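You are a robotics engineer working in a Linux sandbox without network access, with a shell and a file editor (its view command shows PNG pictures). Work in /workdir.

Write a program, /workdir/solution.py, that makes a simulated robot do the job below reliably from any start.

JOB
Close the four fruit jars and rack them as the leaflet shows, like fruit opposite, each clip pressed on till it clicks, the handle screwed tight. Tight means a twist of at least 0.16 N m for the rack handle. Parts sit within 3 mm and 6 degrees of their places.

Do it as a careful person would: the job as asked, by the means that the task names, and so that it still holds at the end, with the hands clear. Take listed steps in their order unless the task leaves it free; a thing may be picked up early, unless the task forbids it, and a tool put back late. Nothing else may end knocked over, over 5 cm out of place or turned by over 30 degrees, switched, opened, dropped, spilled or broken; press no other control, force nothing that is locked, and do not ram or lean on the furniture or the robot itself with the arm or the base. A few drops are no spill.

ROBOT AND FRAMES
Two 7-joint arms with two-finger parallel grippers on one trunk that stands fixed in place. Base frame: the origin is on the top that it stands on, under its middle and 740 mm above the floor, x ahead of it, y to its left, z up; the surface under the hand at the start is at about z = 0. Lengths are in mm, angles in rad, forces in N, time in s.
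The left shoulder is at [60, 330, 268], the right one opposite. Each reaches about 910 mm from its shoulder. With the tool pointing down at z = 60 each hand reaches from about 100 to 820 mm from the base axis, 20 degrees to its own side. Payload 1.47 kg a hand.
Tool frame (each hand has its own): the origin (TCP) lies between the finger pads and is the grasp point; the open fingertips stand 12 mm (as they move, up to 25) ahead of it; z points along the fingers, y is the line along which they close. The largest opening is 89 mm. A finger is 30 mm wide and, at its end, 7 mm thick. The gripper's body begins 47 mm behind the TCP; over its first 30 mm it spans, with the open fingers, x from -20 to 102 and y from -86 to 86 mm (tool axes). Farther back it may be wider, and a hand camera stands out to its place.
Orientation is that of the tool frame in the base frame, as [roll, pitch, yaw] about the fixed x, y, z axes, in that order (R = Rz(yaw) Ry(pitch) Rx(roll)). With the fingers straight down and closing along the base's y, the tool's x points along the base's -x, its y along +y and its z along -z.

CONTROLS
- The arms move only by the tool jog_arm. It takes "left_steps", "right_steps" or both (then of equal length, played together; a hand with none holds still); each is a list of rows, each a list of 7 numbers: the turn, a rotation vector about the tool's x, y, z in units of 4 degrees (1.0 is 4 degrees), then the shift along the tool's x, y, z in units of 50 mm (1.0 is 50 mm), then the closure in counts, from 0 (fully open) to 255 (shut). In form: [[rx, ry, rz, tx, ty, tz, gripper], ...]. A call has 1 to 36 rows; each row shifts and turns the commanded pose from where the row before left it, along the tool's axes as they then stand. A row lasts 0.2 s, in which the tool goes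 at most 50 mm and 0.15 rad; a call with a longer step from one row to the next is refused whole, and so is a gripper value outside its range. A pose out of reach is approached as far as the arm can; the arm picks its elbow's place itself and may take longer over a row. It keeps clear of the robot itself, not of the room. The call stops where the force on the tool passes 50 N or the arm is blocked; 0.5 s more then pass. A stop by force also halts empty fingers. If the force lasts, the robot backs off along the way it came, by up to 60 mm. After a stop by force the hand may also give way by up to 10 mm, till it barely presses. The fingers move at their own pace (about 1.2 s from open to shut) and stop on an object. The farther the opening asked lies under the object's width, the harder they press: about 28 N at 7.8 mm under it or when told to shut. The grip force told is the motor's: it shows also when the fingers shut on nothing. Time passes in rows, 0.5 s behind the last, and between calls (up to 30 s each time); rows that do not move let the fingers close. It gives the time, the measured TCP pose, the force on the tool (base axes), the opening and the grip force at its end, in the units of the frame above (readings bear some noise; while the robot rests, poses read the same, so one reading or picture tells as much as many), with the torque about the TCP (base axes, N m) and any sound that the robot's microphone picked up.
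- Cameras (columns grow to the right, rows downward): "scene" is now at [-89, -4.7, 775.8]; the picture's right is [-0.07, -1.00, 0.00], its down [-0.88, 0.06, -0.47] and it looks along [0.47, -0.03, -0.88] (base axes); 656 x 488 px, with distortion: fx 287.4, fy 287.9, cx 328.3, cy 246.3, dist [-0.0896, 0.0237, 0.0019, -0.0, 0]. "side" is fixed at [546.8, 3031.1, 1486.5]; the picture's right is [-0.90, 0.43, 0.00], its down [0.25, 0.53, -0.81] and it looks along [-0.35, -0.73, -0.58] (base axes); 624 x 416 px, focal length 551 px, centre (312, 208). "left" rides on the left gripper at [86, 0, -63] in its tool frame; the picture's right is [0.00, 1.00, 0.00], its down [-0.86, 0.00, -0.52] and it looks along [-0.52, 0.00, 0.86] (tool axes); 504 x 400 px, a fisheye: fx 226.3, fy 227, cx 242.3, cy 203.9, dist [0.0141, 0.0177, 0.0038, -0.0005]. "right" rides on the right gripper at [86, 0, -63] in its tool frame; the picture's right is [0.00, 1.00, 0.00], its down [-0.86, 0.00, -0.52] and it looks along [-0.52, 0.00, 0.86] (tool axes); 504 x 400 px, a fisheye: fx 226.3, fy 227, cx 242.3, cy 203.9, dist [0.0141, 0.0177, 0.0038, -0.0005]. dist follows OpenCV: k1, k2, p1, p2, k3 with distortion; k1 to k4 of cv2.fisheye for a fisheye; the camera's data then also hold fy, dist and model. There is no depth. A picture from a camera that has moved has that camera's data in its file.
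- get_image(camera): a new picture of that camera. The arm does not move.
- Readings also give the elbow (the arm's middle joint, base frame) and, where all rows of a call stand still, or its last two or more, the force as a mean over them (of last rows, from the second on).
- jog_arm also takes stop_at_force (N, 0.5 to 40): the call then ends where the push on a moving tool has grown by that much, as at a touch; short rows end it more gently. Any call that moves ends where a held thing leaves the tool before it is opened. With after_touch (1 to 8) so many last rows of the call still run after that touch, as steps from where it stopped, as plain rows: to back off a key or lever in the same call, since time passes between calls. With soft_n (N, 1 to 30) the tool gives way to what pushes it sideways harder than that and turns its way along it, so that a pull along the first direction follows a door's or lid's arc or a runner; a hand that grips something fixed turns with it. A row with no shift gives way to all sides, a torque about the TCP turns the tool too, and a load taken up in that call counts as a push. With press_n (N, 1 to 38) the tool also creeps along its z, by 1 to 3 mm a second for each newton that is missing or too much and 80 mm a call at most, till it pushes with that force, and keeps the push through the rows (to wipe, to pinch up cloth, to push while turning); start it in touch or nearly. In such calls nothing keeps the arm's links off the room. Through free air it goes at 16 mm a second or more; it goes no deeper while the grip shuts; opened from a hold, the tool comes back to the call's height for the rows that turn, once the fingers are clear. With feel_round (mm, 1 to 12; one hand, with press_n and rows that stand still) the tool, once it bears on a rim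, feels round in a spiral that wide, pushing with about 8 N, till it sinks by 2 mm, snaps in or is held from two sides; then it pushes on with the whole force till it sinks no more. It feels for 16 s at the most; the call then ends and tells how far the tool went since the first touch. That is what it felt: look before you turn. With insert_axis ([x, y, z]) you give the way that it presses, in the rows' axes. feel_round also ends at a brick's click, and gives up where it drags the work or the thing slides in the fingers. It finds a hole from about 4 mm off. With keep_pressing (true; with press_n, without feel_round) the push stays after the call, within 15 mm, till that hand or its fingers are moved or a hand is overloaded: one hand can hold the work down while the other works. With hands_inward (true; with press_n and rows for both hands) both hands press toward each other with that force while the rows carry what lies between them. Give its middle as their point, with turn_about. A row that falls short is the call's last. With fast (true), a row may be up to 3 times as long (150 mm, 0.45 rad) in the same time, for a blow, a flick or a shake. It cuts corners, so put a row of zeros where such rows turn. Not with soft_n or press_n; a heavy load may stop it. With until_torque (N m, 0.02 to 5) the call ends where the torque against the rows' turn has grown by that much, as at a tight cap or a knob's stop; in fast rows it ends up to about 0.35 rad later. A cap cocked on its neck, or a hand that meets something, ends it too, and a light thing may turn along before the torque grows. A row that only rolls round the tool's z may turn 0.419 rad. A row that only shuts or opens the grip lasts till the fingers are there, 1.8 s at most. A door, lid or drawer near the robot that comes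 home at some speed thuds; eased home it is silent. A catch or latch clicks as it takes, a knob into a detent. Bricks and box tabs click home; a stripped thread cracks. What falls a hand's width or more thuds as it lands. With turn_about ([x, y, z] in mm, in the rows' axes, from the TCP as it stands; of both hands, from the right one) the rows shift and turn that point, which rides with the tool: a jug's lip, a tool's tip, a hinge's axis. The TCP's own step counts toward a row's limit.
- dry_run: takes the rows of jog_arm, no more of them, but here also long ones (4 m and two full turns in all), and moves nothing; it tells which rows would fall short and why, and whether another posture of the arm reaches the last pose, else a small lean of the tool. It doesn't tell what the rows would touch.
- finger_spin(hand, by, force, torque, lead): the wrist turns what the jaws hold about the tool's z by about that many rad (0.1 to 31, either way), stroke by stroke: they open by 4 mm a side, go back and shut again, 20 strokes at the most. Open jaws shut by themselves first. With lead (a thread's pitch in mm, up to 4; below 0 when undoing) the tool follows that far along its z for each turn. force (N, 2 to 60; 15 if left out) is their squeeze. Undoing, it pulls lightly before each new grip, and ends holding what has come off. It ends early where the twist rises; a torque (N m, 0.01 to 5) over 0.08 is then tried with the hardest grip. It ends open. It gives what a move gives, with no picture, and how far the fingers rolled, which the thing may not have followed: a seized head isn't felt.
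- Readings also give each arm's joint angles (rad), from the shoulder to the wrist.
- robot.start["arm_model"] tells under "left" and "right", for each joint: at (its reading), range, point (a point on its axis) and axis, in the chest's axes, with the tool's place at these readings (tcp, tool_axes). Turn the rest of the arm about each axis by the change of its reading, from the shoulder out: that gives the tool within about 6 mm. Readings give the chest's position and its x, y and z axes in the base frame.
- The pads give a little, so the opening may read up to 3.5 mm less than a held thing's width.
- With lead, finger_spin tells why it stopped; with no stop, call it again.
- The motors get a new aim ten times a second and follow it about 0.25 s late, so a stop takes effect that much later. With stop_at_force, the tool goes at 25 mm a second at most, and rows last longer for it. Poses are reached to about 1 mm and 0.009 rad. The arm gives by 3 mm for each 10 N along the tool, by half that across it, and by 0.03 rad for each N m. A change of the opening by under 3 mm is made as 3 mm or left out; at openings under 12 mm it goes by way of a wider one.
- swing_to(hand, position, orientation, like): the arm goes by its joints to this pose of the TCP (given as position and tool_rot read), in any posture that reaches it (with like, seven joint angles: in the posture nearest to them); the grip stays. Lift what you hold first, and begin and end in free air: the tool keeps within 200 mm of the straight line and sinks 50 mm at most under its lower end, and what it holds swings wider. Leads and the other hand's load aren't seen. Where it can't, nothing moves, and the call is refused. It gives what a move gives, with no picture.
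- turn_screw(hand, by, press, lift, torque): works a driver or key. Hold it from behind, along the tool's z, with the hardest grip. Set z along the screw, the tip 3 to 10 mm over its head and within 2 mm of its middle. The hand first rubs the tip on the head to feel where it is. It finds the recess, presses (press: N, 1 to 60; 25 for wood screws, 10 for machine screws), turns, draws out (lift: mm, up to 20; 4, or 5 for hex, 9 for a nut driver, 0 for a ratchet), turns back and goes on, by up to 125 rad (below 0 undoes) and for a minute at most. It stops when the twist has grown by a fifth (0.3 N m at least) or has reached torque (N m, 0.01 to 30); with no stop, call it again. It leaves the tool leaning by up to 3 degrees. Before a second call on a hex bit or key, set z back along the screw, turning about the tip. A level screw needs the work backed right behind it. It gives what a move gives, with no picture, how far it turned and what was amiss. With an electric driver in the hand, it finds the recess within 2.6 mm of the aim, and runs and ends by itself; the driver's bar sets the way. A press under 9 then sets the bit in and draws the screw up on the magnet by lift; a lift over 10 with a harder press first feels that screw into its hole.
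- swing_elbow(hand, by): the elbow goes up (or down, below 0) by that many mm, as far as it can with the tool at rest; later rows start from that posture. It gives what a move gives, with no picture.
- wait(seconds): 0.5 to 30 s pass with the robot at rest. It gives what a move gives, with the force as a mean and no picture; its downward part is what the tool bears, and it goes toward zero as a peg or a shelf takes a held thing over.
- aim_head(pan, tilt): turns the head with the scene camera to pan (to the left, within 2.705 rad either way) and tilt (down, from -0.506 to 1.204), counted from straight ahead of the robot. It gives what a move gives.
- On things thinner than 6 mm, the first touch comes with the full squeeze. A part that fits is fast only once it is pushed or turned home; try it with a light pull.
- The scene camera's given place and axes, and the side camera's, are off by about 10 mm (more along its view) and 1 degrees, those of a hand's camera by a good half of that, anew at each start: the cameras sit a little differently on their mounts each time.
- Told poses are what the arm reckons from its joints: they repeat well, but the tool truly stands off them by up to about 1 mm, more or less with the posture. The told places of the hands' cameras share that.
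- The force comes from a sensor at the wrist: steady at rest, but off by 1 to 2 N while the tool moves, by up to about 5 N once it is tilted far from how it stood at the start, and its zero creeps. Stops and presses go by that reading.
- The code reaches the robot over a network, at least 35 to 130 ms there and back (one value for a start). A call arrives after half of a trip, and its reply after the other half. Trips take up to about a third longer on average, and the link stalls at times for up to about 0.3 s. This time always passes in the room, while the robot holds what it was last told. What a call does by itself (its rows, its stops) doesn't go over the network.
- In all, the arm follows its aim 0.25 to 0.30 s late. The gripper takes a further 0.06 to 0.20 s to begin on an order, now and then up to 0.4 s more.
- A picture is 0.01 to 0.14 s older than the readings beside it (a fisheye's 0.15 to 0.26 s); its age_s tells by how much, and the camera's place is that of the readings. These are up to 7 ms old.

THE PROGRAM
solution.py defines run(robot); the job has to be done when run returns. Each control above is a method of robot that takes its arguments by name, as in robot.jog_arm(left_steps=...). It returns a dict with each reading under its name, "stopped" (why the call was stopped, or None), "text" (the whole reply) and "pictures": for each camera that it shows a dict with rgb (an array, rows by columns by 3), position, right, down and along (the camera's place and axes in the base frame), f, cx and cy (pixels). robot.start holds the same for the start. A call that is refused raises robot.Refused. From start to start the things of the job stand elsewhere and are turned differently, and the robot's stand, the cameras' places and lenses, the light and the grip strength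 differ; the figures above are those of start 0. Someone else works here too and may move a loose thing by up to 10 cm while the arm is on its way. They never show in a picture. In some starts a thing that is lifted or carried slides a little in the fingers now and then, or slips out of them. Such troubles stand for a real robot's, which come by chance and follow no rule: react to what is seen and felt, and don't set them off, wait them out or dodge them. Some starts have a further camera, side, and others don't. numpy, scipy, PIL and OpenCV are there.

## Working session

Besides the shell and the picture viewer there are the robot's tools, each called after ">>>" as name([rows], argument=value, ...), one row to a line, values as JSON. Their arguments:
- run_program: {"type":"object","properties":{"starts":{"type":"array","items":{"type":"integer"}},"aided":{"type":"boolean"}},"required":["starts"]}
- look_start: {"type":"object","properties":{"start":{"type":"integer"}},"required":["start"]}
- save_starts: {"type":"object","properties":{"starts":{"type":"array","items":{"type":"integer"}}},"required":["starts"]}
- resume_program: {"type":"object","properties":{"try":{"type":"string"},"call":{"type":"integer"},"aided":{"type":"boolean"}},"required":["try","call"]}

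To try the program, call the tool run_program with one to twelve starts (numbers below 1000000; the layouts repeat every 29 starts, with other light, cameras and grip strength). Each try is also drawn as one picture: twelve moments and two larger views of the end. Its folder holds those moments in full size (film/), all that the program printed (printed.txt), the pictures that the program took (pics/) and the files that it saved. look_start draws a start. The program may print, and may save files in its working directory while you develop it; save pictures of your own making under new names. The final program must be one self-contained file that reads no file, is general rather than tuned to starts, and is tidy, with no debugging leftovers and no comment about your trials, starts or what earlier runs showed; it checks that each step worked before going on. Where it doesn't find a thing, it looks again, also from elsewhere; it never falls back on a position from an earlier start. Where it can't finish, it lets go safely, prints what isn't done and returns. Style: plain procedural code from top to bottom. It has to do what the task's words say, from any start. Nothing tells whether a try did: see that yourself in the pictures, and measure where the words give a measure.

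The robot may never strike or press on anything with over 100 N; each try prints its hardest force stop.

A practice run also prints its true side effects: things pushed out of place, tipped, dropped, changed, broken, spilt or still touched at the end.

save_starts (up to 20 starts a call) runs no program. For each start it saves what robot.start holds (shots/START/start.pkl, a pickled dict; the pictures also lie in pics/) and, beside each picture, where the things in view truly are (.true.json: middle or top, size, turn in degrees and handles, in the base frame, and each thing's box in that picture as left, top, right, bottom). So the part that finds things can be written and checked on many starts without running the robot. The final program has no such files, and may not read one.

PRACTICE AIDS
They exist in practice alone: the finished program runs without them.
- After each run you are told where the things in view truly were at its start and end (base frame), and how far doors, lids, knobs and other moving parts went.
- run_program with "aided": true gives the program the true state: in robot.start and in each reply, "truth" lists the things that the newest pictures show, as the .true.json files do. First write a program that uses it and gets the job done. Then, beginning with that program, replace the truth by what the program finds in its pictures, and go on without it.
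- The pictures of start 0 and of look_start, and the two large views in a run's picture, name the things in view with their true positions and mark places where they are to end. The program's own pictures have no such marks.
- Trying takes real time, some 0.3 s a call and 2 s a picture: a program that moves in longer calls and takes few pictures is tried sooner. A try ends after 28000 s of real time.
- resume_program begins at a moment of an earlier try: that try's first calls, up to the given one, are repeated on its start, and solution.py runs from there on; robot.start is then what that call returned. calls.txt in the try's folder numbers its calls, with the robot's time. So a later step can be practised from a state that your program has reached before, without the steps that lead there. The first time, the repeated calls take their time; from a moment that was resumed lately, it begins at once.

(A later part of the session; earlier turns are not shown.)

```bash
cd /workdir; cat src/p1_motion.py src/p2_camera.py
```

```text
"""Close four fruit jars and rack them: jars, rings, lids, clips, then the handle.

Lengths are in mm and forces in N. A pose is a pair (position, rotation matrix).
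"""
import cv2
import numpy as np
from scipy import ndimage
from scipy.optimize import least_squares
from scipy.spatial.transform import Rotation

HANDS = ("left", "right")
UP = np.array([0.0, 0.0, 1.0])
DOWN = np.diag([-1.0, 1.0, -1.0])
OPEN = 88.8
CAMERA_AT = np.array([86.0, 0.0, -63.0])
SIGHT_LINE = np.array([-0.342, 0.0, 0.9397])  # from the camera, clear of the fingers
LENS_EDGE = 0.47  # cosine of the widest angle at which a hand's camera is of use
MAST = np.array([(20 - 0.15 * z, 0, z, 55) for z in range(10, 850, 70)], float)
BASES = np.array([(60, y, z, 68) for y in (-330, 330) for z in range(10, 200, 45)], float)
TRUNK = np.r_[MAST, BASES]
WALL_GAP = 18.0  # the wall stands at least this far off the bench's edge
STAND_DEPTH = 195.0  # from the leaflets' feet to the bench's back edge
LEAFLET_LEAN, LEAFLET_TOP = np.radians(20), 325.0
FIXED_POSTS = np.array([(60, 330, 66, 12), (60, 330, 52, 190), (60, -330, 66, 12), (60, -330, 52, 190),
                        (0, 0, 60, 200)], float)
CLUTTER_AREA, CELL = ((-60, 760), (-850, 750)), 6.0
HANDLE_LENGTH = 134.6  # from its foot to the middle of its bar
CLIP_LEG = 28.5  # from its feet to its top plate
HOVER = 85.0  # how far above its work a hand stops to look
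CLEAR_HEIGHT = 104.0  # a load this high up clears all that stands in the rack
WITHDRAW = 40.0  # how far open fingers draw back from a part, along their own line

SOCKETS = np.array([(44, 44, 8), (-44, 44, 8), (-44, -44, 8), (44, -44, 8)], float)
HOLES = np.array([s + (x, y, 0) for s in SOCKETS for x, y in ((0, 0), (14, 0), (0, 14), (-14, 0), (0, -14))])
JARS = ("cherry", "plum")
LAYERS = (JARS * 2, ("ring",) * 4, ("lid",) * 4, ("clip",) * 4)  # what goes onto the four sockets, in this order
SEATS = {"cherry": 8, "plum": 8, "ring": 68.5, "lid": 71, "clip": 58}  # the height of a racked part's underside
RESTS = {**SEATS, "ring": 77, "clip": 59.4, "handle": 21.8}  # where that is when the part first bears on something
LEDGES = {"cherry": 14, "plum": 14, "lid": 6, "handle": 7.2}  # how much higher it rests beside its place
HEIGHTS = {"cherry": 69, "plum": 69, "ring": 3, "lid": 14, "clip": 42}
STUD_TOP = 28.6

state = {}  # the robot, its last reading, and per hand: model, aim, opening, load, camera
world = {}  # what has been seen: walls, obstacles, the rack and the parts


class Trouble(Exception):
    """A step did not work out; the caller may look again and retry."""


class Missing(Exception):
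    """A part is not at its place or not in the fingers; it has to be looked for."""


def miss(kind, place, reason):
    state["missing"] = (kind, place)
    raise Missing(f"the {kind} {reason}")


# ---------------------------------------------------------------- geometry

def turn(axis, degrees):
    return Rotation.from_rotvec(np.asarray(axis, float) * np.radians(degrees)).as_matrix()


def tipped(tilts):
    """Rotations for rows of tilts, in degrees about the x and y axes."""
    return Rotation.from_rotvec(np.c_[tilts, np.zeros(len(tilts))], degrees=True).as_matrix()


def unit(v):
    return v / (np.linalg.norm(v, axis=-1, keepdims=True) + 1e-12)


def heading(degrees):
    return np.array([np.cos(np.radians(degrees)), np.sin(np.radians(degrees)), 0.0])


def bearing(v):
    return float(np.degrees(np.arctan2(v[1], v[0])))


def at_height(p, z):
    return np.array([p[0], p[1], z], float)


def apart(p, q):
    return float(np.hypot(p[0] - q[0], p[1] - q[1]))


def angle_between(r0, r1):
    return float(np.degrees(Rotation.from_matrix(r0.T @ r1).magnitude()))


def tip_reach(width):
    """How far the fingertips stand ahead of the TCP at this opening."""
    return float(np.interp(width, [0, 6, 16, 26, 37, 47, 58, 68, 78, 89],
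                           [23.9, 24.3, 24.8, 24.6, 23.9, 23.0, 21.2, 18.8, 15.8, 11.8]))


# ---------------------------------------------------------------- kinematics

def load_arm(start, hand):
    model = start["arm_model"][hand]
    chest = np.array(start["chest position"])
    axes = unit(np.array(model["axis"]))
    cross = np.array([np.cross(np.eye(3), axis) for axis in axes])
    return {"at": np.array(model["at"]), "range": np.array(model["range"]), "axes": axes,
            "points": np.array(model["point"]) + chest, "cross": cross, "cross2": cross @ cross,
            "tcp": np.array(model["tcp"]) + chest, "side": float(np.sign(axes[0, 2])),
            "tool": Rotation.from_matrix(np.array(model["tool_axes"]).T).as_matrix()}


def forward(hand, q):
    """Tool positions, tool rotations, joint points and joint axes for rows of joint angles."""
    arm = state[hand]["arm"]
    change = (np.atleast_2d(q) - arm["at"])[:, :, None, None]
    n = len(change)
    rot, shift = np.tile(np.eye(3), (n, 1, 1)), np.zeros((n, 3))
    points, axes = np.empty((n, 7, 3)), np.empty((n, 7, 3))
    for j in range(7):
        points[:, j] = rot @ arm["points"][j] + shift
        axes[:, j] = rot @ arm["axes"][j]
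        rot = rot @ (np.eye(3) + np.sin(change[:, j]) * arm["cross"][j]
                     + (1 - np.cos(change[:, j])) * arm["cross2"][j])
        shift = points[:, j] - rot @ arm["points"][j]
    return rot @ arm["tcp"] + shift, rot @ arm["tool"], points, axes


def inverse(hand, p, r, q, steps=25):
    """Joint angles for the poses (p, r) from the guesses q; the third joint keeps its guess."""
    q = np.array(np.atleast_2d(q), float)
    for _ in range(steps):
        now_p, now_r, points, axes = forward(hand, q)
        twist = Rotation.from_matrix(r @ now_r.transpose(0, 2, 1)).as_rotvec()
        error = np.concatenate([(p - now_p) / 300, twist], 1)
        jac = np.concatenate([np.cross(axes, now_p[:, None] - points) / 300, axes], 2)
        jac[:, 2] = 0
        gram = jac.transpose(0, 2, 1) @ jac + 3e-4 * np.eye(6)
        step = (jac @ np.linalg.solve(gram, error[..., None]))[..., 0]
        q += step * np.minimum(1, 0.5 / (np.abs(step).max(1, keepdims=True) + 1e-9))
    q[:, ::2] = (q[:, ::2] + np.pi) % (2 * np.pi) - np.pi
    return q, (np.abs(error).max(1) < 2e-3) & (limit_margin(hand, q) > 0.1)


def limit_margin(hand, q):
    limits = state[hand]["arm"]["range"]
    return np.minimum(q - limits[:, 0], limits[:, 1] - q).min(-1)


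def postures(hand, p, r):
    """Elbow-up postures for the poses (p, r): their joint angles and the pose each belongs to."""
    arm = state[hand]["arm"]
    wrist = p - 250 * r[:, :, 2] - arm["points"][0]
    facing = arm["side"] * np.arctan2(wrist[:, 1], wrist[:, 0])
    styles = [(0.0, 0.0)] + [(s * swivel, s * roll) for s in (1, -1)
                             for swivel, roll in ((0, 1.6), (0.5, 0), (1.0, 0), (0.8, -2.8), (1.3, -2.6))]
    guesses = np.array([[a - 0.8 * swivel, -0.2, swivel, 2.0, roll, 1.0 if abs(roll) < 2 else -0.8, 0.0]
                        for a in facing for swivel, roll in styles])
    index = np.repeat(np.arange(len(p)), len(styles))
    _, now_r, _, axes = forward(hand, guesses)
    twist = Rotation.from_matrix(r[index] @ now_r.transpose(0, 2, 1)).as_rotvec()
    guesses[:, 6] = (twist * axes[:, 6]).sum(1)
    q, good = inverse(hand, p[index], r[index], guesses)
    good &= (q[:, 3] > 0.55) & (np.abs(q[:, 0]) < 2.5)
    return q[good], index[good]


def awkwardness(hand, q):
    """A cost that is small for plain postures away from the joints' ends and full stretch."""
    return (0.5 * np.abs(q[:, 2]) + 0.3 * np.abs(q[:, 4]) + 4 * np.maximum(0, 0.45 - limit_margin(hand, q))
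            + 2 * np.maximum(0, 1.0 - q[:, 3]) + np.maximum(0, 0.3 - q[:, 5]))


# ---------------------------------------------------------------- clearance

def hand_balls(width):
    """The gripper and its camera as balls (x, y, z, radius) in the tool frame."""
    tip, y = tip_reach(width), width / 2
    balls = [(0, 0, -150, 42), (0, 0, -112, 40), (86, 0, -72, 22), (48, 0, -92, 16), (0, 0, -67, 21),
             (-45, 0, -112, 18)]
    for s in (-1, 1):
        balls += [(x, s * (y + 3.5), tip - back, 4) for x in (-11, 0, 11) for back in (4, 13)]
        balls += [(x, s * (y + 6), tip - 28, 7) for x in (-8, 8)]
        balls += [(0, s * (y + 10), tip - 46, 15), (0, s * (44 + y / 2), -62, 20), (0, s * 30, -80, 26)]
    return np.array(balls, float)


def place_balls(balls, p, r):
    centres = p[:, None] + np.einsum("nij,kj->nki", r, balls[:, :3])
    return centres, balls[:, 3]


def arm_balls(hand, q):
    """The arm's links as balls, from the shoulder to the wrist, and the tool poses."""
    p, r, points, axes = forward(hand, q)
    side = state[hand]["arm"]["side"]
    shoulder, elbow, wrist, flange = points[:, 1], points[:, 3], points[:, 5], points[:, 6]
    upper, fore, z = axes[:, 2] * side, axes[:, 4] * side, r[:, :, 2]
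    a2, a4, a6 = axes[:, 1] * side, axes[:, 3] * side, axes[:, 5] * side
    root = wrist - 342.5 * fore
    balls = [(shoulder, 56), (shoulder + 85 * a2, 56), (shoulder + 85 * a2 + 80 * upper, 56),
             (shoulder + 25 * a2 + 135 * upper, 56), (shoulder + 190 * upper, 50),
             (shoulder + 250 * upper, 54), (elbow, 56), (elbow - 85 * a4, 56),
             (root + 70 * fore - 75 * a4, 56), (root + 120 * fore - 10 * a4, 54), (root + 180 * fore, 46),
             (root + 235 * fore, 44), (root + 285 * fore - 60 * a6, 34), (wrist - 60 * a6, 42), (wrist, 48),
             (flange - 125 * z, 40), (flange - 90 * z, 47), (flange - 45 * z, 44)]
    return np.stack([c for c, _ in balls], 1), np.array([size for _, size in balls], float), p, r


def gap_to_room(centres, radii, skip=()):
    """Per row, the least gap from the balls to the walls, the leaflets, the clutter and the parts."""
    parts = [part for part in world["parts"] if not any(part is skipped for skipped in skip)]
    cells = (centres - (CLUTTER_AREA[0][0], CLUTTER_AREA[1][0], 0)) / CELL
    gap = ndimage.map_coordinates(world["clutter"], cells.transpose(2, 0, 1), order=1, mode="nearest")
    for planes in world["solids"] + [planes for part in parts for planes in solids_of(part)]:
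        gap = np.minimum(gap, (centres @ planes[:, :3].T - planes[:, 3]).max(-1))
    for posts in [FIXED_POSTS[:2], FIXED_POSTS[2:4], FIXED_POSTS[4:]] + [np.array(posts_of(part)) for part in parts]:
        extent = np.ptp(posts[:, :2], axis=0).max() + posts[:, 2].max()
        near = ((np.abs(centres[..., :2] - posts[0, :2]).max(-1) < extent + radii + 40)
                & (centres[..., 2] < posts[:, 3].max() + radii + 40))
        points = centres[near][:, None]
        side = np.hypot(points[..., 0] - posts[:, 0], points[..., 1] - posts[:, 1]) - posts[:, 2]
        above = points[..., 2] - posts[:, 3]
        outside = np.hypot(np.maximum(side, 0), np.maximum(above, 0))
        gap[near] = np.minimum(gap[near], (outside + np.minimum(np.maximum(side, above), 0)).min(1))
    return np.minimum((gap - radii).min(1), 40)


def gap_between(centres, radii, others, other_radii):
    distance = np.linalg.norm(centres[:, :, None] - others[..., None, :, :], axis=-1)
    return (distance - radii[:, None] - other_radii).min((1, 2))


def bench_gap(p, r, width):
    """How high the gripper, bar its fingers, stays above the bench."""
    centres, radii = place_balls(hand_balls(width), p, r)
    return (centres[:, :, 2] - radii)[:, radii > 10].min(1)


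def hand_gap(p, r, width, skip=()):
    return np.minimum(gap_to_room(*place_balls(hand_balls(width), p, r), skip), bench_gap(p, r, width))


def arm_gap(hand, q):
    """The gap of the arm's links to the room, and of arm and gripper to the rest of the robot."""
    centres, radii, p, r = arm_balls(hand, q)
    gap = np.minimum(gap_to_room(centres[:, 2:], radii[2:]), (centres[:, 4:, 2] - radii[4:]).min(1)) - 8
    balls = hand_balls(OPEN)
    grip, grip_radii = place_balls(balls[balls[:, 3] > 10], p, r)
    whole, whole_radii = np.concatenate([centres[:, 2:], grip], 1), np.r_[radii[2:], grip_radii]
    gap = np.minimum(gap, gap_between(whole[:, 10:], whole_radii[10:], centres[:, :5], radii[:5]) - 25)
    gap = np.minimum(gap, gap_between(whole[:, 8:], whole_radii[8:], BASES[:, :3], BASES[:, 3]) - 12)
    gap = np.minimum(gap, gap_between(grip, grip_radii, centres[:, 5:12], radii[5:12]))
    for refused in state[hand]["refused"]:
        gap = np.minimum(gap, 200 * np.abs((q - refused) * (1, 1, 1, 1, 0.6, 0.6, 0.4)).max(1) - 30)
    links, link_radii, other_p, other_r = arm_balls(other(hand), state[other(hand)]["rest"])
    fingers, finger_radii = place_balls(balls[balls[:, 3] > 10], other_p, other_r)
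    rest = np.concatenate([links[0], fingers[0], MAST[2:, :3]])
    return np.minimum(gap, gap_between(whole, whole_radii, rest, np.r_[link_radii, finger_radii, MAST[2:, 3] - 30]) - 28)


def travel_gaps(hand, q):
    """Per posture, the gaps of gripper and load to the room and the bench, the arm's gap, and one for tipping."""
    p, r, _, _ = forward(hand, q)
    load = state[hand]["load"]
    balls = hand_balls(reading(hand, "grip_width"))
    balls = np.concatenate([balls[balls[:, 3] > 5], [[0, 0, 12, 16]]] + ([load["balls"]] if load else []))
    centres, radii = place_balls(balls, p, r)
    upright = r[:, 2] @ load["rot"][:, 2] if load and load["level"] else np.ones(len(q))
    return np.c_[gap_to_room(centres, radii), (centres[:, :, 2] - radii).min(1) - 50, arm_gap(hand, q),
                 (upright - np.cos(np.radians(11))) * 3000]


# ---------------------------------------------------------------- moving

def command(name, **arguments):
    try:
        reply = getattr(state["robot"], name)(**arguments)
    except state["robot"].Refused as refusal:
        raise Trouble(f"{name} was refused: {refusal}") from None
    if "left_position" in reply:
        state["reading"] = reply
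    if reply.get("heard"):
        state["heard"] = True
    if "left the tool" in (reply.get("stopped") or "") and state[state["working"]]["load"]:
        lose_load(state["working"])
    return reply


def lose_load(hand):
    load, (p, r) = state[hand]["load"], pose(hand)
    state[hand]["load"] = None
    miss(load["kind"], p + r @ load["at"], "has slipped out of the fingers")


def reading(hand, name):
    return state["reading"][f"{hand}_{name}"]


def joints(hand):
    return np.array(reading(hand, "joint angles"))


def pose(hand):
    return np.array(reading(hand, "position")), Rotation.from_euler("xyz", reading(hand, "tool_rot")).as_matrix()


def counts(width):
    return float(np.clip(255 * (1 - width / OPEN), 0, 255))


def grip(hand, width):
    """Drive the fingers to this opening (0: the hardest grip) and return the opening they reach."""
    state[hand]["opening"] = width
    reply = command("jog_arm", **{f"{hand}_steps": [[0, 0, 0, 0, 0, 0, counts(width)]]})
    if reply["stopped"]:
        state[hand]["aim"] = pose(hand)
    return reading(hand, "grip_width")


def rows_to(hand, p, r, step):
    """The rows that take the tool from where it is aimed to the pose (p, r) on a straight line."""
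< truncated lines 324-350 >
... p, r, step=8.0, stop_at_force=8)["stopped"]:
        return False
    for _ in range(2):
        error = p - pose(hand)[0] + (r - pose(hand)[1]) @ point
        if np.linalg.norm(error) > 0.4:
            glide(hand, state[hand]["aim"][0] + error)
    return True


def shift(hand, way, **options):
    return glide(hand, state[hand]["aim"][0] + way, **options)


def feel(hand, way, force):
    """Move slowly, stopping at a touch of about that force; tells whether there was one."""
    return bool(shift(hand, way, step=2.0, stop_at_force=force)["stopped"])


def line_of(q0, q1):
    return np.linspace(q0, q1, int(np.abs(q1 - q0).max() / 0.07) + 3)


def free_legs(hand, legs, floors, wanted):
    """Which straight legs in joint space keep the wanted distance; near tight ends less is asked."""
    if not legs:
        return np.zeros(0, bool)
    lines = [line_of(a, b) for a, b in legs]
    q = np.concatenate(lines)
    for end, gaps in floors:
        wanted = np.minimum(wanted, gaps - 2 + 25 * np.abs(q - end)[:, :6].max(1, keepdims=True))
    bad = (travel_gaps(hand, q) < wanted).any(1)
    return np.array([not part.any() for part in np.split(bad, np.cumsum([len(line) for line in lines])[:-1])])


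def waypoints(hand, starts, ends, spread, random):
    """Postures scattered about and above the lines from some of the starts to some of the ends."""
    first, last = (random.choice(postures, 60) for postures in (starts, ends))
    share = random.uniform(0, 1, (60, 7))
    share[:30] = share[:30, :1].round()
    via = first + share * (last - first)
    p, r, _, _ = forward(hand, via)
    p += random.normal(0, 150 * spread, p.shape) + UP * random.uniform(np.where(p[:, 2:] > 400, -150, 20), 200)
    load = state[hand]["load"]
    if load and load["level"]:
        r = np.array([turn(UP, bearing(x)) @ load["rot"].T for x in r @ load["rot"][:, 0]])
    via[:, 2] += random.normal(0, spread, 60)
    via, good = inverse(hand, p, r, via, 15)
    return via[good & (via[:, 1] > -1.1)]


def find_route(hand, goal):
    """Postures that lead to the goal: straight, else along two trees of paths grown from either end."""
    start, random = joints(hand), np.random.default_rng(0)
    floors = list(zip((start, goal), travel_gaps(hand, np.array([start, goal]))))
    if free_legs(hand, [(start, goal)], floors, 22.0)[0]:
        return [goal]
    trees = [[[start]], [[goal]]]
    tips = lambda paths: np.array([path[-1] for path in paths])
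    for spread, wanted in ((0.15, 22), (0.4, 22), (0.8, 22), (0.4, 15), (0.6, 15), (0.3, 9), (0.6, 9), (0.8, 9)):
        via = waypoints(hand, *map(tips, trees), spread, random)
        via = via[travel_gaps(hand, via).min(1) > wanted] if len(via) else via
        for paths in trees:
            grown = [paths[k] + [v] for v in via for k in np.argsort(np.abs(tips(paths) - v).sum(1))[:2]]
            free = free_legs(hand, [path[-2:] for path in grown], floors, wanted)
            paths += list({path[-1].tobytes(): path for path, ok in zip(grown, free) if ok}.values())
        routes = sorted(((a, b) for a in trees[0] for b in trees[1]), key=lambda pair: (
            2 * np.abs(pair[0][-1] - pair[1][-1]).sum() + np.abs(np.diff(pair[0] + pair[1][::-1], axis=0)).sum()))[:60]
        for (a, b), free in zip(routes, free_legs(hand, [(a[-1], b[-1]) for a, b in routes], floors, wanted)):
            if free:
                return (a + b[::-1][np.array_equal(a[-1], b[-1]):])[1:]
    raise Trouble("no clear way for the arm")


def travel(hand, goal, p, r):
    """Swing the arm through free air into the posture goal, which holds the tool at (p, r)."""
    stops = [joints(hand)]
    for q in find_route(hand, goal):
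        line = line_of(stops[-1], q)
        places, turns, points, _ = forward(hand, line)
        paces = [np.linalg.norm(np.diff(track, axis=0), axis=1).sum() / most for track, most in (
            (places, 190), (points[:, 5], 150), (turns[:, :, 2], 0.55), (line[:, :6], 0.9), (line[:, 6:], 1.6))]
        stops += list(np.linspace(stops[-1], q, int(max(paces)) + 2)[1:])
    places, turns, _, _ = forward(hand, np.array(stops))
    places[-1], turns[-1] = p, r
    for q, place, rot in list(zip(stops, places, turns))[1:]:
        try:
            reply = command("swing_to", hand=hand, position=place.tolist(), like=q.tolist(),
                            orientation=Rotation.from_matrix(rot).as_euler("xyz").tolist())
        except Trouble:
            state[hand]["refused"] = state[hand]["refused"][-7:] + [q]
            raise
        state[hand]["aim"] = pose(hand) if reply["stopped"] else (place, rot)
        if reply["stopped"]:
            raise Trouble(reply["stopped"])


def rank_poses(hand, options, skip=(), extra=0, most=40):
    """Sort out the options that the arm can take up; the best come first.

    An option holds the working pose "p", "r", the way "back" from it to where the hand hovers,
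    the fingers' "opening" and a "cost". Those returned also hold the hovering posture "q", and
    a cost raised by tight gaps and awkward postures.
    """
    if not options:
        return []
    p, r, back, opening = (np.array([o[key] for o in options]) for key in ("p", "r", "back", "opening"))
    away, gap = -WITHDRAW * r[:, :, 2], np.zeros(len(options))
    for width in set(opening):
        same = opening == width
        gap[same] = np.min([hand_gap((p + way)[same], r[same], width, skip)
                            for way in (0 * back, 0.15 * back, 0.5 * back, back, away)], 0)
    cost = np.array([o["cost"] for o in options]) + 12 / (np.maximum(gap, 0) + 2)
    order = [i for i in np.argsort(cost) if gap[i] >= world["margin"] + extra]
    ranked = []
    for first in range(0, min(len(order), 6 * most), most):
        chosen = np.array(order[first:first + most])
        low, index = postures(hand, p[chosen], r[chosen])
        if not len(low):
            continue
        index = chosen[index]
        high, good = inverse(hand, p[index] + back[index], r[index], low, 12)
        drawn, clear = inverse(hand, p[index] + away[index], r[index], low, 8)
        room = np.min([arm_gap(hand, q) for q in (low, high, drawn)], 0)
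        total = (cost[index] + np.maximum(awkwardness(hand, low), awkwardness(hand, high))
                 + 10 / (np.maximum(room, 0) + 5) + 0.06 * np.abs(high - joints(hand)).sum(1))
        good &= clear & (room > 0) & (np.abs(high - low).max(1) < 1.0)
        ranked += [{**options[index[k]], "q": high[k], "cost": total[k], "number": index[k], "skip": skip}
                   for k in np.flatnonzero(good)]
        if len({o["number"] for o in ranked}) >= 6:
            break
    return sorted(ranked, key=lambda o: o["cost"])


def hover_at(hand, ranked, what):
    """Travel to the hovering pose of the first option that works, and return that option."""
    reason = "out of reach"
    for option in ranked[:6]:
        try:
            travel(hand, option["q"], option["p"] + option["back"], option["r"])
            return option
        except Trouble as trouble:
            reason = str(trouble)
    raise Trouble(f"can't get to {what}: {reason}")


# ---------------------------------------------------------------- cameras

def camera_pose(view, offset=None):
    """Where the camera of a view truly was, given how it sits on its mount."""
    offset = state[view["hand"]]["mount"] if offset is None else offset
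    return view["place"] + view["axes"] @ offset[:3], view["axes"] @ Rotation.from_rotvec(offset[3:]).as_matrix()


def project(view, points, offset=None):
    """The pixels at which a fisheye view shows these points."""
    eye, axes = camera_pose(view, offset)
    local = (points - eye) @ axes
    across = np.hypot(local[..., 0], local[..., 1]) + 1e-9
    angle = np.arctan2(across, local[..., 2])
    radius = angle * np.polyval([*view["dist"][::-1], 1], np.minimum(angle, 1.4) ** 2)
    return local[..., :2] * (radius / across)[..., None] * view["focal"] + view["centre"]


def pixel_rays(view):
    """For each pixel of a view, the direction it looks in, in the camera's axes."""
    rows, columns = view["rgb"].shape[:2]
    flat = (np.dstack(np.meshgrid(np.arange(columns), np.arange(rows))) - view["centre"]) / view["focal"]
    radius = np.linalg.norm(flat, axis=-1) + 1e-9
    angle = radius
    for _ in range(6):
        angle = radius / np.polyval([*view["dist"][::-1], 1], angle ** 2)
    return np.dstack([flat * (np.sin(angle) / radius)[..., None], np.cos(angle)]).astype(np.float32)


def covered(view, centres, radii):
    """The pixels of a view that these balls cover."""
    eye, axes = camera_pose(view)
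    local = (centres - eye) @ axes
    distance = np.linalg.norm(local, axis=1)
    outside = distance > radii + 5
    limit = np.sqrt(1 - (radii[outside] / distance[outside]) ** 2).astype(np.float32)
    rays = state[view["hand"]]["rays"][::2, ::2]
    mask = (rays @ unit(local[outside]).T.astype(np.float32) > limit).any(-1)
    return cv2.resize(mask.astype(np.uint8), view["rgb"].shape[1::-1], interpolation=cv2.INTER_NEAREST) > 0


def make_view(hand, picture):
    """A hand camera's picture as brightness and two hues, blank where the robot itself is in it."""
    axes = Rotation.from_matrix(np.array([picture[key] for key in ("right", "down", "along")]).T).as_matrix()
    p, r = pose(hand)
    view = {"hand": hand, "rgb": picture["rgb"], "place": p + r @ CAMERA_AT, "axes": axes, "pose": (p, r),
            "focal": np.array([picture["f"], picture["fy"]]), "centre": np.array([picture["cx"], picture["cy"]]),
            "dist": np.array(picture["dist"])}
    if "rays" not in state[hand]:
        state[hand]["rays"] = pixel_rays(view)
    red, green, blue = np.log(picture["rgb"].astype(np.float32) + 6).transpose(2, 0, 1)
    view["colour"] = np.dstack([(red + green + blue) / 3, red - green, green - blue])
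    hidden = covered(view, *arms_cover(hand)) | (state[hand]["rays"][..., 2] < LENS_EDGE)
    view["colour"][hidden] = np.nan
    if "wood" not in state[hand]:
        state[hand]["wood"] = wood_colour(view)
    view["colour"] -= state[hand]["wood"]
    hidden |= covered(view, TRUNK[:, :3], TRUNK[:, 3]) & ~near_blue(view)
    view["colour"][hidden] = np.nan
    fringe = cv2.dilate(hidden.astype(np.uint8), np.ones((25, 25))) > 0
    black = cv2.morphologyEx((view["colour"][..., 0] < -1.0).astype(np.uint8), cv2.MORPH_OPEN, np.ones((3, 3)))
    black &= (np.abs(cv2.blur(red - blue, (5, 5))) < 0.3) & fringe
    if not state[hand]["mount"].any():
        view["colour"][cv2.dilate(black, np.ones((5, 5))) > 0] = np.nan
    return view


def near_blue(view):
    """The pixels about what may be the handle's bar, which has to show in front of anything."""
    return cv2.dilate((bar_blue(view) > 0.4).astype(np.uint8), np.ones((13, 13))) > 0


def arms_cover(looking):
    """Both arms as balls that cover them in the looking hand's view."""
    parts = []
    for hand in HANDS:
        links, radii, p, r = arm_balls(hand, joints(hand))
        balls = hand_balls(reading(hand, "grip_width"))
        if hand == looking:
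            p, r = (part[None] for part in pose(hand))
            balls = finger_cover(reading(hand, "grip_width"))
        else:
            balls[:, 3] += 12
        parts += [np.c_[links[0], radii + 6][:12 if hand == looking else None],
                  np.c_[place_balls(balls, p, r)[0][0], balls[:, 3]]]
    balls = np.concatenate(parts)
    return balls[:, :3], balls[:, 3]


def finger_cover(width):
    """Balls in the tool frame that hide the hand's own fingers and body from its camera."""
    tip, y = tip_reach(width), width / 2
    balls = [(0, side, -70, 36) for side in (-40, -20, 0, 20, 40)]
    for s in (-1, 1):
        balls += [(x, s * (y + 4 + back / 12), tip - back, 5.5 + back / 12)
                  for x in (-12, -6, 0, 6, 12) for back in range(3, 40, 5)]
        balls += [(x, s * (y + 12), tip - 48, 15) for x in (-8, 8)]
        balls += [(x, s * (y * (1 - k / 6) + 12 + 14 * k), tip - 48 - 9 * k, 15) for x in (-8, 8) for k in (1, 2, 3)]
    return np.array(balls, float)


def wood_colour(view):
    """The commonest colour of the bench in front of the robot, which other colours are told against."""
    colours = sample(view, bench_grid((50, 550), (-480, 400), 5)).reshape(-1, 3)
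    colours = colours[np.isfinite(colours[:, 0])]
    middle = np.median(colours[colours[:, 2] > np.median(colours[:, 2]) - 0.05], 0)
    for _ in range(5):
        middle = np.median(colours[np.abs(colours - middle)[:, 1:].max(1) < 0.1], 0)
    return middle


def take_view(hand):
    return make_view(hand, command("get_image", camera=hand)["pictures"][hand])


def sample(view, points, image=None):
    """What a view (or an image made from it) shows at these points; NaN where it shows nothing."""
    image = view["colour"] if image is None else image
    pixels = project(view, points).reshape(-1, 2).astype(np.float32)
    padded = np.resize(pixels, (len(pixels) // 1000 + 1, 1000, 2))
    values = cv2.remap(image, padded, None, cv2.INTER_LINEAR, borderValue=(np.nan,) * 4)
    return values.reshape(-1, *image.shape[2:])[:len(pixels)].reshape(points.shape[:-1] + image.shape[2:])


def bench_grid(xs, ys, step, z=0.0):
    x, y = np.meshgrid(np.arange(*xs, step), np.arange(*ys, step), indexing="ij")
    return np.dstack([x, y, np.full(x.shape, float(z))])


def ramp(values, zero, one):
    return np.clip((values - zero) / (one - zero), 0, 1)


def mean_seen(values, axis=-1, least=0.4):
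    """The mean of what is not NaN; it fades where less than that share was seen."""
    seen = np.isfinite(values)
    return np.where(seen, values, 0).sum(axis) / np.maximum(seen.sum(axis), least * values.shape[axis])


def best_fit(score, start, reach, step, rounds=3):
    """The parameters near start that score highest, and their score: a wide grid, then finer ones."""
    best, reach, step = np.array(start, float), np.array(reach, float), np.array(step, float)
    for _ in range(rounds + 1):
        ranges = [np.arange(-(a // b), a // b + 1) * b for a, b in zip(reach, step)]
        tries = best + np.stack(np.meshgrid(*ranges, indexing="ij"), -1).reshape(-1, len(best))
        scores = np.concatenate([score(part) for part in np.array_split(tries, len(tries) // 1500 + 1)])
        best = tries[scores.argmax()]
        reach, step = np.where(reach > 0, step * 0.81, 0), step * 0.4
    return best, float(scores.max())


def laid_out(points, poses):
    """A thing's points (x, y, z) for each of the poses (x, y, yaw in degrees)."""
    cos, sin = (f(np.radians(poses[:, 2:3])) for f in (np.cos, np.sin))
    x = poses[:, :1] + cos * points[:, 0] - sin * points[:, 1]
    y = poses[:, 1:2] + sin * points[:, 0] + cos * points[:, 1]
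    return np.stack([x, y, np.broadcast_to(points[:, 2], x.shape)], -1)


def circle(radius, z, count=48):
    angles = np.arange(count) * 2 * np.pi / count
    return np.c_[radius * np.cos(angles), radius * np.sin(angles), np.full(count, float(z))]
```

```bash
cd /workdir; sed -n 322,352p src/p1_motion.py; cat src/p3_room.py src/p5_survey.py
```

```text
def rows_to(hand, p, r, step):
    """The rows that take the tool from where it is aimed to the pose (p, r) on a straight line."""
    p0, r0 = state[hand]["aim"]
    twist = Rotation.from_matrix(r0.T @ r).as_rotvec()
    n = int(np.clip(np.ceil(max(np.linalg.norm(p - p0) / step, np.linalg.norm(twist) / 0.1)), 1, 36))
    return [[*(np.degrees(twist / n) / 4).tolist(),
             *((p - p0) @ r0 @ Rotation.from_rotvec(twist * i / n).as_matrix() / n / 50).tolist(),
             counts(state[hand]["opening"])] for i in range(n)]


def glide(hand, p, r=None, step=25.0, **options):
    """Move the tool on a straight line; returns the reply, whose "stopped" tells of a touch."""
    r = state[hand]["aim"][1] if r is None else r
    reply = command("jog_arm", **{f"{hand}_steps": rows_to(hand, p, r, step)}, **options)
    short = "out of reach" in reply["text"]
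    state[hand]["aim"] = pose(hand) if reply["stopped"] or short else (np.array(p, float), r)
    if short and np.linalg.norm(pose(hand)[0] - p) > 3 and not reply["stopped"]:
        raise Trouble("the arm falls short")
    return reply


def check_reach(hand, p, r):
    if "fall short" in command("dry_run", **{f"{hand}_steps": rows_to(hand, p, r, 10.0)})["text"]:
        raise Trouble("the arm would fall short")


def settle(hand, p, r, point=0 * UP):
    """Go with care to a nearby pose, exact at a point of the tool; tells whether the way there was free."""
    if glide(hand, p, r, step=8.0, stop_at_force=8)["stopped"]:
        return False
    for _ in range(2):


# ---------------------------------------------------------------- the room

def find_edge(views, outward, offsets, stretch):
    """The straight line where the wood ends, going outward: its normal, its offset and its clearness."""
    offsets, found = np.arange(*offsets, 3.0), []
    for angle in np.arange(-6, 6.1, 1.0):
        normal = heading(outward + angle)
        points = offsets[:, None, None] * normal + np.arange(*stretch, 8.0)[:, None] * np.cross(UP, normal)
        steps = []
        for view in views:
            colour = sample(view, points)
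            wood = colour[..., 2] + 0.2 * np.minimum(colour[..., 0], 0.1)
            steps.append(np.clip(wood[:-4] - wood[4:], -0.1, 0.2) * (colour[:-4, :, 2] > -0.15))
        steps = np.concatenate(steps, 1)
        score = ndimage.gaussian_filter1d(np.nansum(steps, 1) / (np.isfinite(steps).sum(1) + 25), 1)
        found.append((normal, offsets[score.argmax() + 2], score.max()))
    return max(found, key=lambda edge: edge[2])


def find_leaflets(views, normal, foot, start):
    """The stretches along the line of their feet, from start on, that the leaflets take up."""
    along = np.arange(start, 1000, 5.0)
    points = (foot + np.arange(6, 16, 3))[:, None, None] * normal + along[:, None] * np.cross(UP, normal)
    _, red, yellow = np.concatenate([sample(view, points) for view in views]).transpose(2, 0, 1)
    paper = np.where(np.isnan(yellow), np.nan, yellow < np.minimum(red + 0.06, -0.17))
    paper = np.where(np.isfinite(paper).any(0), mean_seen(paper, 0, 1e-3), 1)
    labels, count = ndimage.label(ndimage.binary_closing(paper > 0.5, np.ones(8)))
    spans = [along[labels == k + 1] for k in range(count)]
    return [(span[0] - 3, span[-1] + 3) for span in spans if len(span) > 36]


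def map_room(views):
    """Put the walls and the leaflets, which lean back on their stands, into the world."""
    side, edge, clear = find_edge(views, -90, (400, 950), (0, 700))
    if clear < 0.04:
        side, edge = heading(-90), 60 - min(pose("right")[0][1], -400)
    ahead, foot, clear = find_edge(views, 0, (420, 680), (-edge + 200, 500))
    world["solids"] = [np.array([[*-side, -edge - WALL_GAP]]), np.array([[*-ahead, -foot - STAND_DEPTH]])]
    world["bench"] = {"side": side, "edge": edge, "ahead": ahead, "foot": foot, "leaflets": []}
    left = np.cross(UP, ahead)
    face = UP * np.sin(LEAFLET_LEAN) - ahead * np.cos(LEAFLET_LEAN)
    for low, high in find_leaflets(views, ahead, foot, -edge) if clear > 0.04 else []:
        world["bench"]["leaflets"].append((low, high))
        world["solids"].append(np.array([[*face, face @ ahead * (foot - 2)], [*left, high], [*-left, -low],
                                         [*UP, LEAFLET_TOP]]))


def on_bench(points, margin=0.0):
    """Whether these points lie over the open part of the bench, by that margin."""
    bench = world["bench"]
    depth, along = points @ bench["ahead"], points @ np.cross(UP, bench["ahead"])
    inside = (points @ bench["side"] < bench["edge"] - margin) & (depth < bench["foot"] + STAND_DEPTH - margin)
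    inside &= points[..., 0] > -60 + margin
    for low, high in bench["leaflets"]:
        inside &= (depth < bench["foot"] - margin) | (along < low - margin) | (along > high + margin)
    return inside


def blank_leaflets(view):
    """Blank out the leaflets in a view, for their drawings look like the parts; the handle may lean on one."""
    eye, axes = camera_pose(view)
    rays = state[view["hand"]]["rays"][::2, ::2] @ axes.T.astype(np.float32)
    back = world["solids"][1] * -1
    for planes in world["solids"][2:]:
        planes = np.concatenate([planes, back, [(*-UP, 0)]])
        speed = rays @ planes[:, :3].T
        when = (planes[:, 3] - planes[:, :3] @ eye) / (speed + 1e-9)
        inside = np.where(speed < 0, when, 0).max(-1) < np.where(speed > 0, when, 1e9).min(-1)
        inside = np.kron(inside, np.ones((2, 2), bool))[:view["rgb"].shape[0], :view["rgb"].shape[1]]
        view["colour"][inside & ~near_blue(view)] = np.nan
    return view


def mosaic(views, image_of, grid):
    """The mean of a feature over the views, at the points of a grid."""
    return mean_seen(np.array([sample(view, grid, image_of(view)) for view in views]), 0, 1e-3)


def peaks(score, grid, least, spacing):
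    """The grid points at which the score peaks, with their scores, highest first."""
    size = int(spacing / (grid[1, 0, 0] - grid[0, 0, 0])) * 2 + 1
    found = np.argwhere((score == ndimage.maximum_filter(score, size)) & (score > least))
    return sorted(((grid[i, j], float(score[i, j])) for i, j in found), key=lambda peak: -peak[1])


def disc_mean(image, step, inner, outer):
    """For each cell of an image, the mean over a ring with these radii about it."""
    reach = np.arange(-(outer // step), outer // step + 1) * step
    radius = np.hypot(*np.meshgrid(reach, reach))
    kernel = ((radius >= inner) & (radius <= outer)).astype(np.float32)
    return cv2.filter2D(image.astype(np.float32), -1, kernel / kernel.sum(), borderType=cv2.BORDER_CONSTANT)


# ---------------------------------------------------------------- the rack

def greyness(view):
    red, yellow = view["colour"][..., 1], view["colour"][..., 2]
    return np.minimum(ramp(yellow, -0.05, -0.25), np.minimum(ramp(red, 0.05, -0.05), ramp(red, -0.36, -0.28)))


def hole_darkness(view):
    light = view["colour"][..., 0]
    filled = np.nan_to_num(light, nan=-3)
    around = cv2.morphologyEx(cv2.GaussianBlur(filled, (0, 0), 1), cv2.MORPH_CLOSE, np.ones((15, 15)))
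    return 1 - np.exp(np.minimum(light - around, 0))


def spot_rack(views):
    """Where the rack's grey plate roughly is, or None."""
    grid = bench_grid((0, 750), (-850, 650), 5, 6)
    grey = mosaic(views, greyness, grid) * on_bench(grid)
    found = peaks(disc_mean(grey, 5, 0, 95) - disc_mean(grey, 5, 105, 125), grid, 0.3, 100)
    return found[0][0] if found else None


def hole_score(view, holes):
    """A function that tells how well these holes in the rack's sockets fit a view for rows of (x, y, yaw)."""
    dark = hole_darkness(view)
    rims = np.concatenate([holes + step for step in circle(6.5, 0, 4) @ turn(UP, 45)])
    return lambda poses: (mean_seen(sample(view, laid_out(holes, poses), dark))
                          - mean_seen(sample(view, laid_out(rims, poses), dark)))


def fit_holes(view, start, reach):
    """The empty rack's pose (x, y, yaw) in one view, and how well it fits."""
    return best_fit(hole_score(view, HOLES), start, reach, (2.5, 2.5, 2.5), 2)


def sockets():
    rack = world["rack"]
    return rack["at"] + SOCKETS @ turn(UP, rack["yaw"]).T


def hole_pixels(view, rack):
    """Which of the rack's holes a view shows clearly, and at which pixels."""
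    dark, numbers, pixels = hole_darkness(view), [], []
    patch = bench_grid((-6, 6.1), (-6, 6.1), 0.5)
    patch = patch[np.linalg.norm(patch, axis=-1) <= 6]
    for number, hole in enumerate(laid_out(HOLES, rack[None])[0]):
        for _ in range(3):
            values = sample(view, hole + patch, dark)
            weights = np.clip(values / (values.max() + 1e-6) - 0.35, 0, 0.35)
            if not (values.max() > 0.25 and 0.12 < (weights > 0.15).mean() < 0.55):
                break
            step = weights @ patch / weights.sum()
            hole = hole + step
        else:
            if np.linalg.norm(step) < 0.25:
                numbers.append(number)
                pixels.append(project(view, hole))
    return numbers, np.array(pixels).reshape(-1, 2)


def fit_mount(views, rack):
    """From several views of the empty rack: how the camera sits, the rack's pose, and the misfit."""
    hand, seen = views[0]["hand"], []
    for view in views:
        rough, score = fit_holes(view, rack, (20, 20, 8))
        if score > 0.1:
            seen.append((view, *hole_pixels(view, rough)))
    seen = [(view, numbers, pixels) for view, numbers, pixels in seen if len(numbers) >= 6]
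    if len(seen) < 3:
        raise Trouble("the rack's holes don't show")

    def misfit(x):
        holes = laid_out(HOLES, x[None, 6:])[0]
        errors = [(project(view, holes[numbers], x[:6]) - pixels).ravel() for view, numbers, pixels in seen]
        return np.concatenate(errors + [x[:6] / [20, 20, 20, 0.03, 0.03, 0.03]])

    result = least_squares(misfit, np.r_[state[hand]["mount"], rack], loss="cauchy", f_scale=0.5, x_scale="jac")
    return result.x[:6], result.x[6:], float(np.median(np.abs(result.fun)))


# ---------------------------------------------------------------- looking about

def other(hand):
    return HANDS[hand == "left"]


def park(hand):
    """Lean an arm back with its hand high up, turned outward as far as there is room, out of the other's way."""
    rests = np.array([(outward, -1.1, 0, 1.5, 0, 1.6, 0) for outward in (0.9, 0.5, 0.25, 0)])
    roomy = travel_gaps(hand, rests).min(1) > 25
    rest = rests[roomy][0] if roomy.any() else rests[-1]
    p, r, _, _ = forward(hand, rest)
    travel(hand, rest, p[0], r[0])
    state[hand].update(rest=rest, parked=True)


def take_turn(hand):
    """Let this hand be the one that works; the other one rests."""
    if not state[other(hand)]["parked"]:
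        park(other(hand))
    state["working"], state[hand]["parked"] = hand, False


def hand_near(place):
    """The hand to look at a place with: the working one, unless the other is much nearer."""
    hand = state["working"]
    far = {side: apart(place, state[side]["arm"]["points"][0]) for side in HANDS}
    return other(hand) if far[hand] > max(600, far[other(hand)]) and state[other(hand)]["mount"].any() else hand


def about(yaw, spread, cost=0.0):
    return [(yaw + change, cost + abs(change) / 40) for change in range(-spread, spread + 1, 20)]


def look_at(hand, target, distance, yaws, tilts=(10, 0, 20)):
    """A view of the target from about that far, in a list; empty where the arm can't get there."""
    take_turn(hand)
    options = []
    for yaw, yaw_cost in yaws:
        for rank, tilt in enumerate(tilts):
            r = turn(UP, yaw) @ DOWN @ turn((0, 1, 0), tilt)
            options.append({"p": np.array(target) - r @ (distance * SIGHT_LINE + CAMERA_AT), "r": r, "back": 0 * UP,
                            "opening": reading(hand, "grip_width"), "cost": yaw_cost + 0.7 * rank})
    try:
        hover_at(hand, rank_poses(hand, options, extra=11), "a viewpoint")
    except Trouble:
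        return []
    return [take_view(hand)]


def look_round(hand, target, distance):
    """Views of a place from three sides."""
    return [blank_leaflets(view) for yaw in (180, 60, -60)
            for view in look_at(hand, target - 25 * heading(yaw), distance, about(yaw, 40), (10, 0, 20, -20, -35))]


def overview(thorough=False):
    """Views of the bench from above everything on it, each hand taking its own half."""
    far = 130 - world["bench"]["edge"]
    spots = {"left": [(240, 420), (430, 400), (430, 130), (230, 130)],
             "right": [(200, far), (500, far), (430, -130), (230, -130)]}
    if thorough:
        spots["left"] += [(100, 160), (520, 250)]
        spots["right"] += [(100, -160), (60, far), (350, -330), (600, far)]
    views = []
    for hand in HANDS:
        grip(hand, OPEN)
        for x, y in spots[hand]:
            views += look_at(hand, (x, y, 0), 440, about(180, 60) + about(0, 60, 0.5))
    return views


def calibrate(hand):
    """Look at the empty rack from all round, and so learn how the hand's camera sits."""
    rack, views = world["rack"], []
    for yaw, aside, distance, tilts in ((180, 60, 230, (10, 20)), (110, -70, 260, (0, 10)), (30, 0, 200, (20, 10)),
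                                        (-50, 70, 260, (0, 10)), (-120, -50, 220, (20, 10))):
        views += look_at(hand, rack["at"] + aside * heading(yaw + 90), distance, about(yaw, 40), tilts + (-20, -35))
    if not views:
        raise Trouble("the rack is out of this hand's sight")
    found, _ = fit_holes(views[0], (*rack["at"][:2], 0), (25, 25, 45))
    for _ in range(2):
        state[hand]["mount"], found, misfit = fit_mount(views, found)
    if misfit > 0.6:
        state[hand]["mount"] = np.zeros(6)
        raise Trouble("the views of the rack don't agree")
    rack.update(at=at_height(found, 0), yaw=found[2])
    return views


# ---------------------------------------------------------------- keeping track of the parts

def parts_of(kind):
    return [part for part in world["parts"] if part["kind"] == kind]


def forget(*parts):
    world["parts"] = [known for known in world["parts"] if not any(known is part for part in parts)]


def still_needed(kind):
    return (2 if kind in JARS else 4) - sum(stack.count(kind) for stack in world["rack"]["stacks"])


def in_rack(part):
    return any(apart(part["at"], socket) < 35 and stack for socket, stack in zip(sockets(), world["rack"]["stacks"]))


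def strays():
    """The loose parts, bar the handle, that lie on the rack; jars come first."""
    parts = [part for kind in SEATS for part in parts_of(kind)]
    return [part for part in parts if apart(part["at"], world["rack"]["at"]) < 110]


def loosen(socket):
    """Count the jar in a socket, with what lies on it, as a loose part again, so that it gets lifted out."""
    stack = world["rack"]["stacks"][socket]
    if 0 < len(stack) < len(LAYERS):
        world["parts"].append({"kind": stack[0], "at": sockets()[socket], "top": stack[-1]})
        world["doubtful"].add(socket)
        stack.clear()


def find_rounds(views, kind):
    """The loose round parts of a kind that the views show, the clearest first."""
    found = []
    for place, _ in spot_round(views, kind)[:9]:
        part = fit_round(views, kind, at_height(place, 0), 8)
        raised = fit_round(views, kind, at_height(place, 15), 8, 9)
        if raised["score"] > part["score"] + (0 if kind == "ring" else 0.1):
            part = raised
        if part["score"] > 0.25 and not in_rack(part) and all(apart(part["at"], f["at"]) > 30 for f in found):
            found.append(part)
    found.sort(key=lambda part: -part["score"])
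    if kind in JARS and sum(part["score"] > 0.4 for part in found) < still_needed(kind):
        for jar in [jar for jar in spot_fallen_jars(views) if jar["kind"] == kind][:1]:
            found = [jar] + [part for part in found if apart(part["at"], jar["at"]) > 50]
    return found[:still_needed(kind)]


def take_stock(views):
    """Work out anew from views of the whole bench where the loose parts, bar the clips, and the clutter are."""
    views = [blank_leaflets(view) for view in views]
    forget(*(part for kind in (*MARKS, "handle") for part in parts_of(kind)))
    for kind in MARKS:
        world["parts"] += find_rounds(views, kind)
    found = [spot_handle(views)] + ([] if parts_of("board") else [fit_board(views, parts_of("ring"))])
    world["parts"] += [part for part in found if part]
    map_clutter(views, 0)
    clear_clutter([world["rack"]])
    for place in spot_blue(views)[:2]:
        if not parts_of("handle"):
            search_near("handle", place)


def see_rack(views, reach):
    """Refit the rack's pose near where it was; tells whether the views show it there."""
    rack = world["rack"]
    plate = rim_score(views, "plate", rack["at"])
    empty = [hole for k, stack in enumerate(rack["stacks"]) if not stack for hole in HOLES[5 * k:5 * k + 5]]
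    holes = [hole_score(view, np.array(empty)) for view in views if empty]
    tops = [(k, stack[:3][-1]) for k, stack in enumerate(rack["stacks"]) if stack]
    rims = [(at_height(SOCKETS[k], SEATS[kind])[None], rim_score(views, kind, at_height(sockets()[k], SEATS[kind])))
            for k, kind in tops]

    def score(poses):
        return (plate(poses * (1, 1, 0)) + sum(fit(poses) for fit in holes) * len(empty) / 10 / len(views)
                + sum(fit(laid_out(seat, poses)[:, 0]) for seat, fit in rims) / 4)

    before = np.array([*rack["at"][:2], rack["yaw"]])
    best, _ = best_fit(score, before, (reach, reach, 2 * reach), (2, 2, 3))
    if plate(best[None] * (1, 1, 0))[0] < 0.2:
        return False
    if np.abs(best - before).max() < 3:
        best = (best + before) / 2
    rack.update(at=at_height(best, 0), yaw=best[2])
    return True


def find_rack(views):
    """Put the rack where these views show it, wherever that is."""
    place = spot_rack(views)
    if place is None:
        raise Trouble("the rack doesn't show")
    world["rack"]["at"] = at_height(place, 0)


def survey():
    """Map the room, find the rack, learn how the cameras sit, and find the parts."""
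    views = overview()
    map_room(views)
    find_rack(views)
    map_clutter([blank_leaflets({**view, "colour": view["colour"].copy()}) for view in views], 1)
    among_parts = np.linalg.norm(bench_grid(*CLUTTER_AREA, CELL) - world["rack"]["at"], axis=-1) < 280
    world["heights"][among_parts] = np.minimum(world["heights"][among_parts], HEIGHTS["cherry"] + 10)
    clear_clutter([])
    calibrate("right")
    take_turn("left")
    try:
        calibrate("left")
    except Trouble as trouble:
        print(f"Going on without the left hand: {trouble}.")
    map_room(views)
    take_stock(views)
    search_for("clip", False)


def survey_clips(xs, ys, lifts):
    """Look closely at a stretch of the bench for the clips, which hardly show from afar."""
    views = []
    for row, y in enumerate(np.linspace(*ys, int((ys[1] - ys[0]) / 190) + 2)):
        for x in np.linspace(*xs, int((xs[1] - xs[0]) / 200) + 2)[::(-1) ** row]:
            if on_bench(np.array([x, y, 0]), -40):
                views += look_at("right" if y < 150 else "left", (x, y, 0), 230, [(a, 0) for a in range(0, 360, 30)])
    note_clips([blank_leaflets(view) for view in views], (xs[0] - 170, xs[1] + 170), (ys[0] - 120, ys[1] + 150), lifts)


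def note_clips(views, xs, ys, lifts):
    """Add the clips that the views show within these bounds to the known parts."""
    for clip in spot_clips(views, xs, ys, lifts):
        known = [apart(clip_middle(clip), clip_middle(part)) < 30 for part in parts_of("clip")]
        if clip["score"] > 0.34 and not any(known) and len(known) < still_needed("clip"):
            world["parts"].append(clip)
    clear_clutter(parts_of("clip"))


def search_for(kind, thorough):
    """Look for loose parts of a kind where none is known."""
    if kind != "clip":
        views = overview(thorough)
        if not see_rack(best_views(views, world["rack"]["at"], 3), 10):
            find_rack(views)
        take_stock(views)
        return
    survey_clips((170, 540), (90 - world["bench"]["edge"], -100), (0, 8, 16) if thorough else (0,))
    if thorough:
        survey_clips((170, 500), (80, 400), (0,))


def search_near(kind, place):
    """Look round a place for a part that is no longer where it was; tells whether one turned up."""
    known_before = len(parts_of(kind))
    views = look_round(hand_near(place), at_height(place, 0), {"clip": 240, "ring": 260, "lid": 260}.get(kind, 330))
    if views and kind == "clip":
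        note_clips(views, (place[0] - 170, place[0] + 170), (place[1] - 170, place[1] + 170), (0, 8, 16))
    elif views:
        found = [spot_handle(views)] if kind == "handle" else find_rounds(views, kind)
        for part in found:
            if part and apart(part["at"], place) < 250 and all(
                    apart(part["at"], known["at"]) > 30 for known in parts_of(kind)):
                world["parts"].append({**with_tilt(views, part), "just found": apart(part["at"], place) < 10})
                clear_clutter([part])
    return len(parts_of(kind)) > known_before
```

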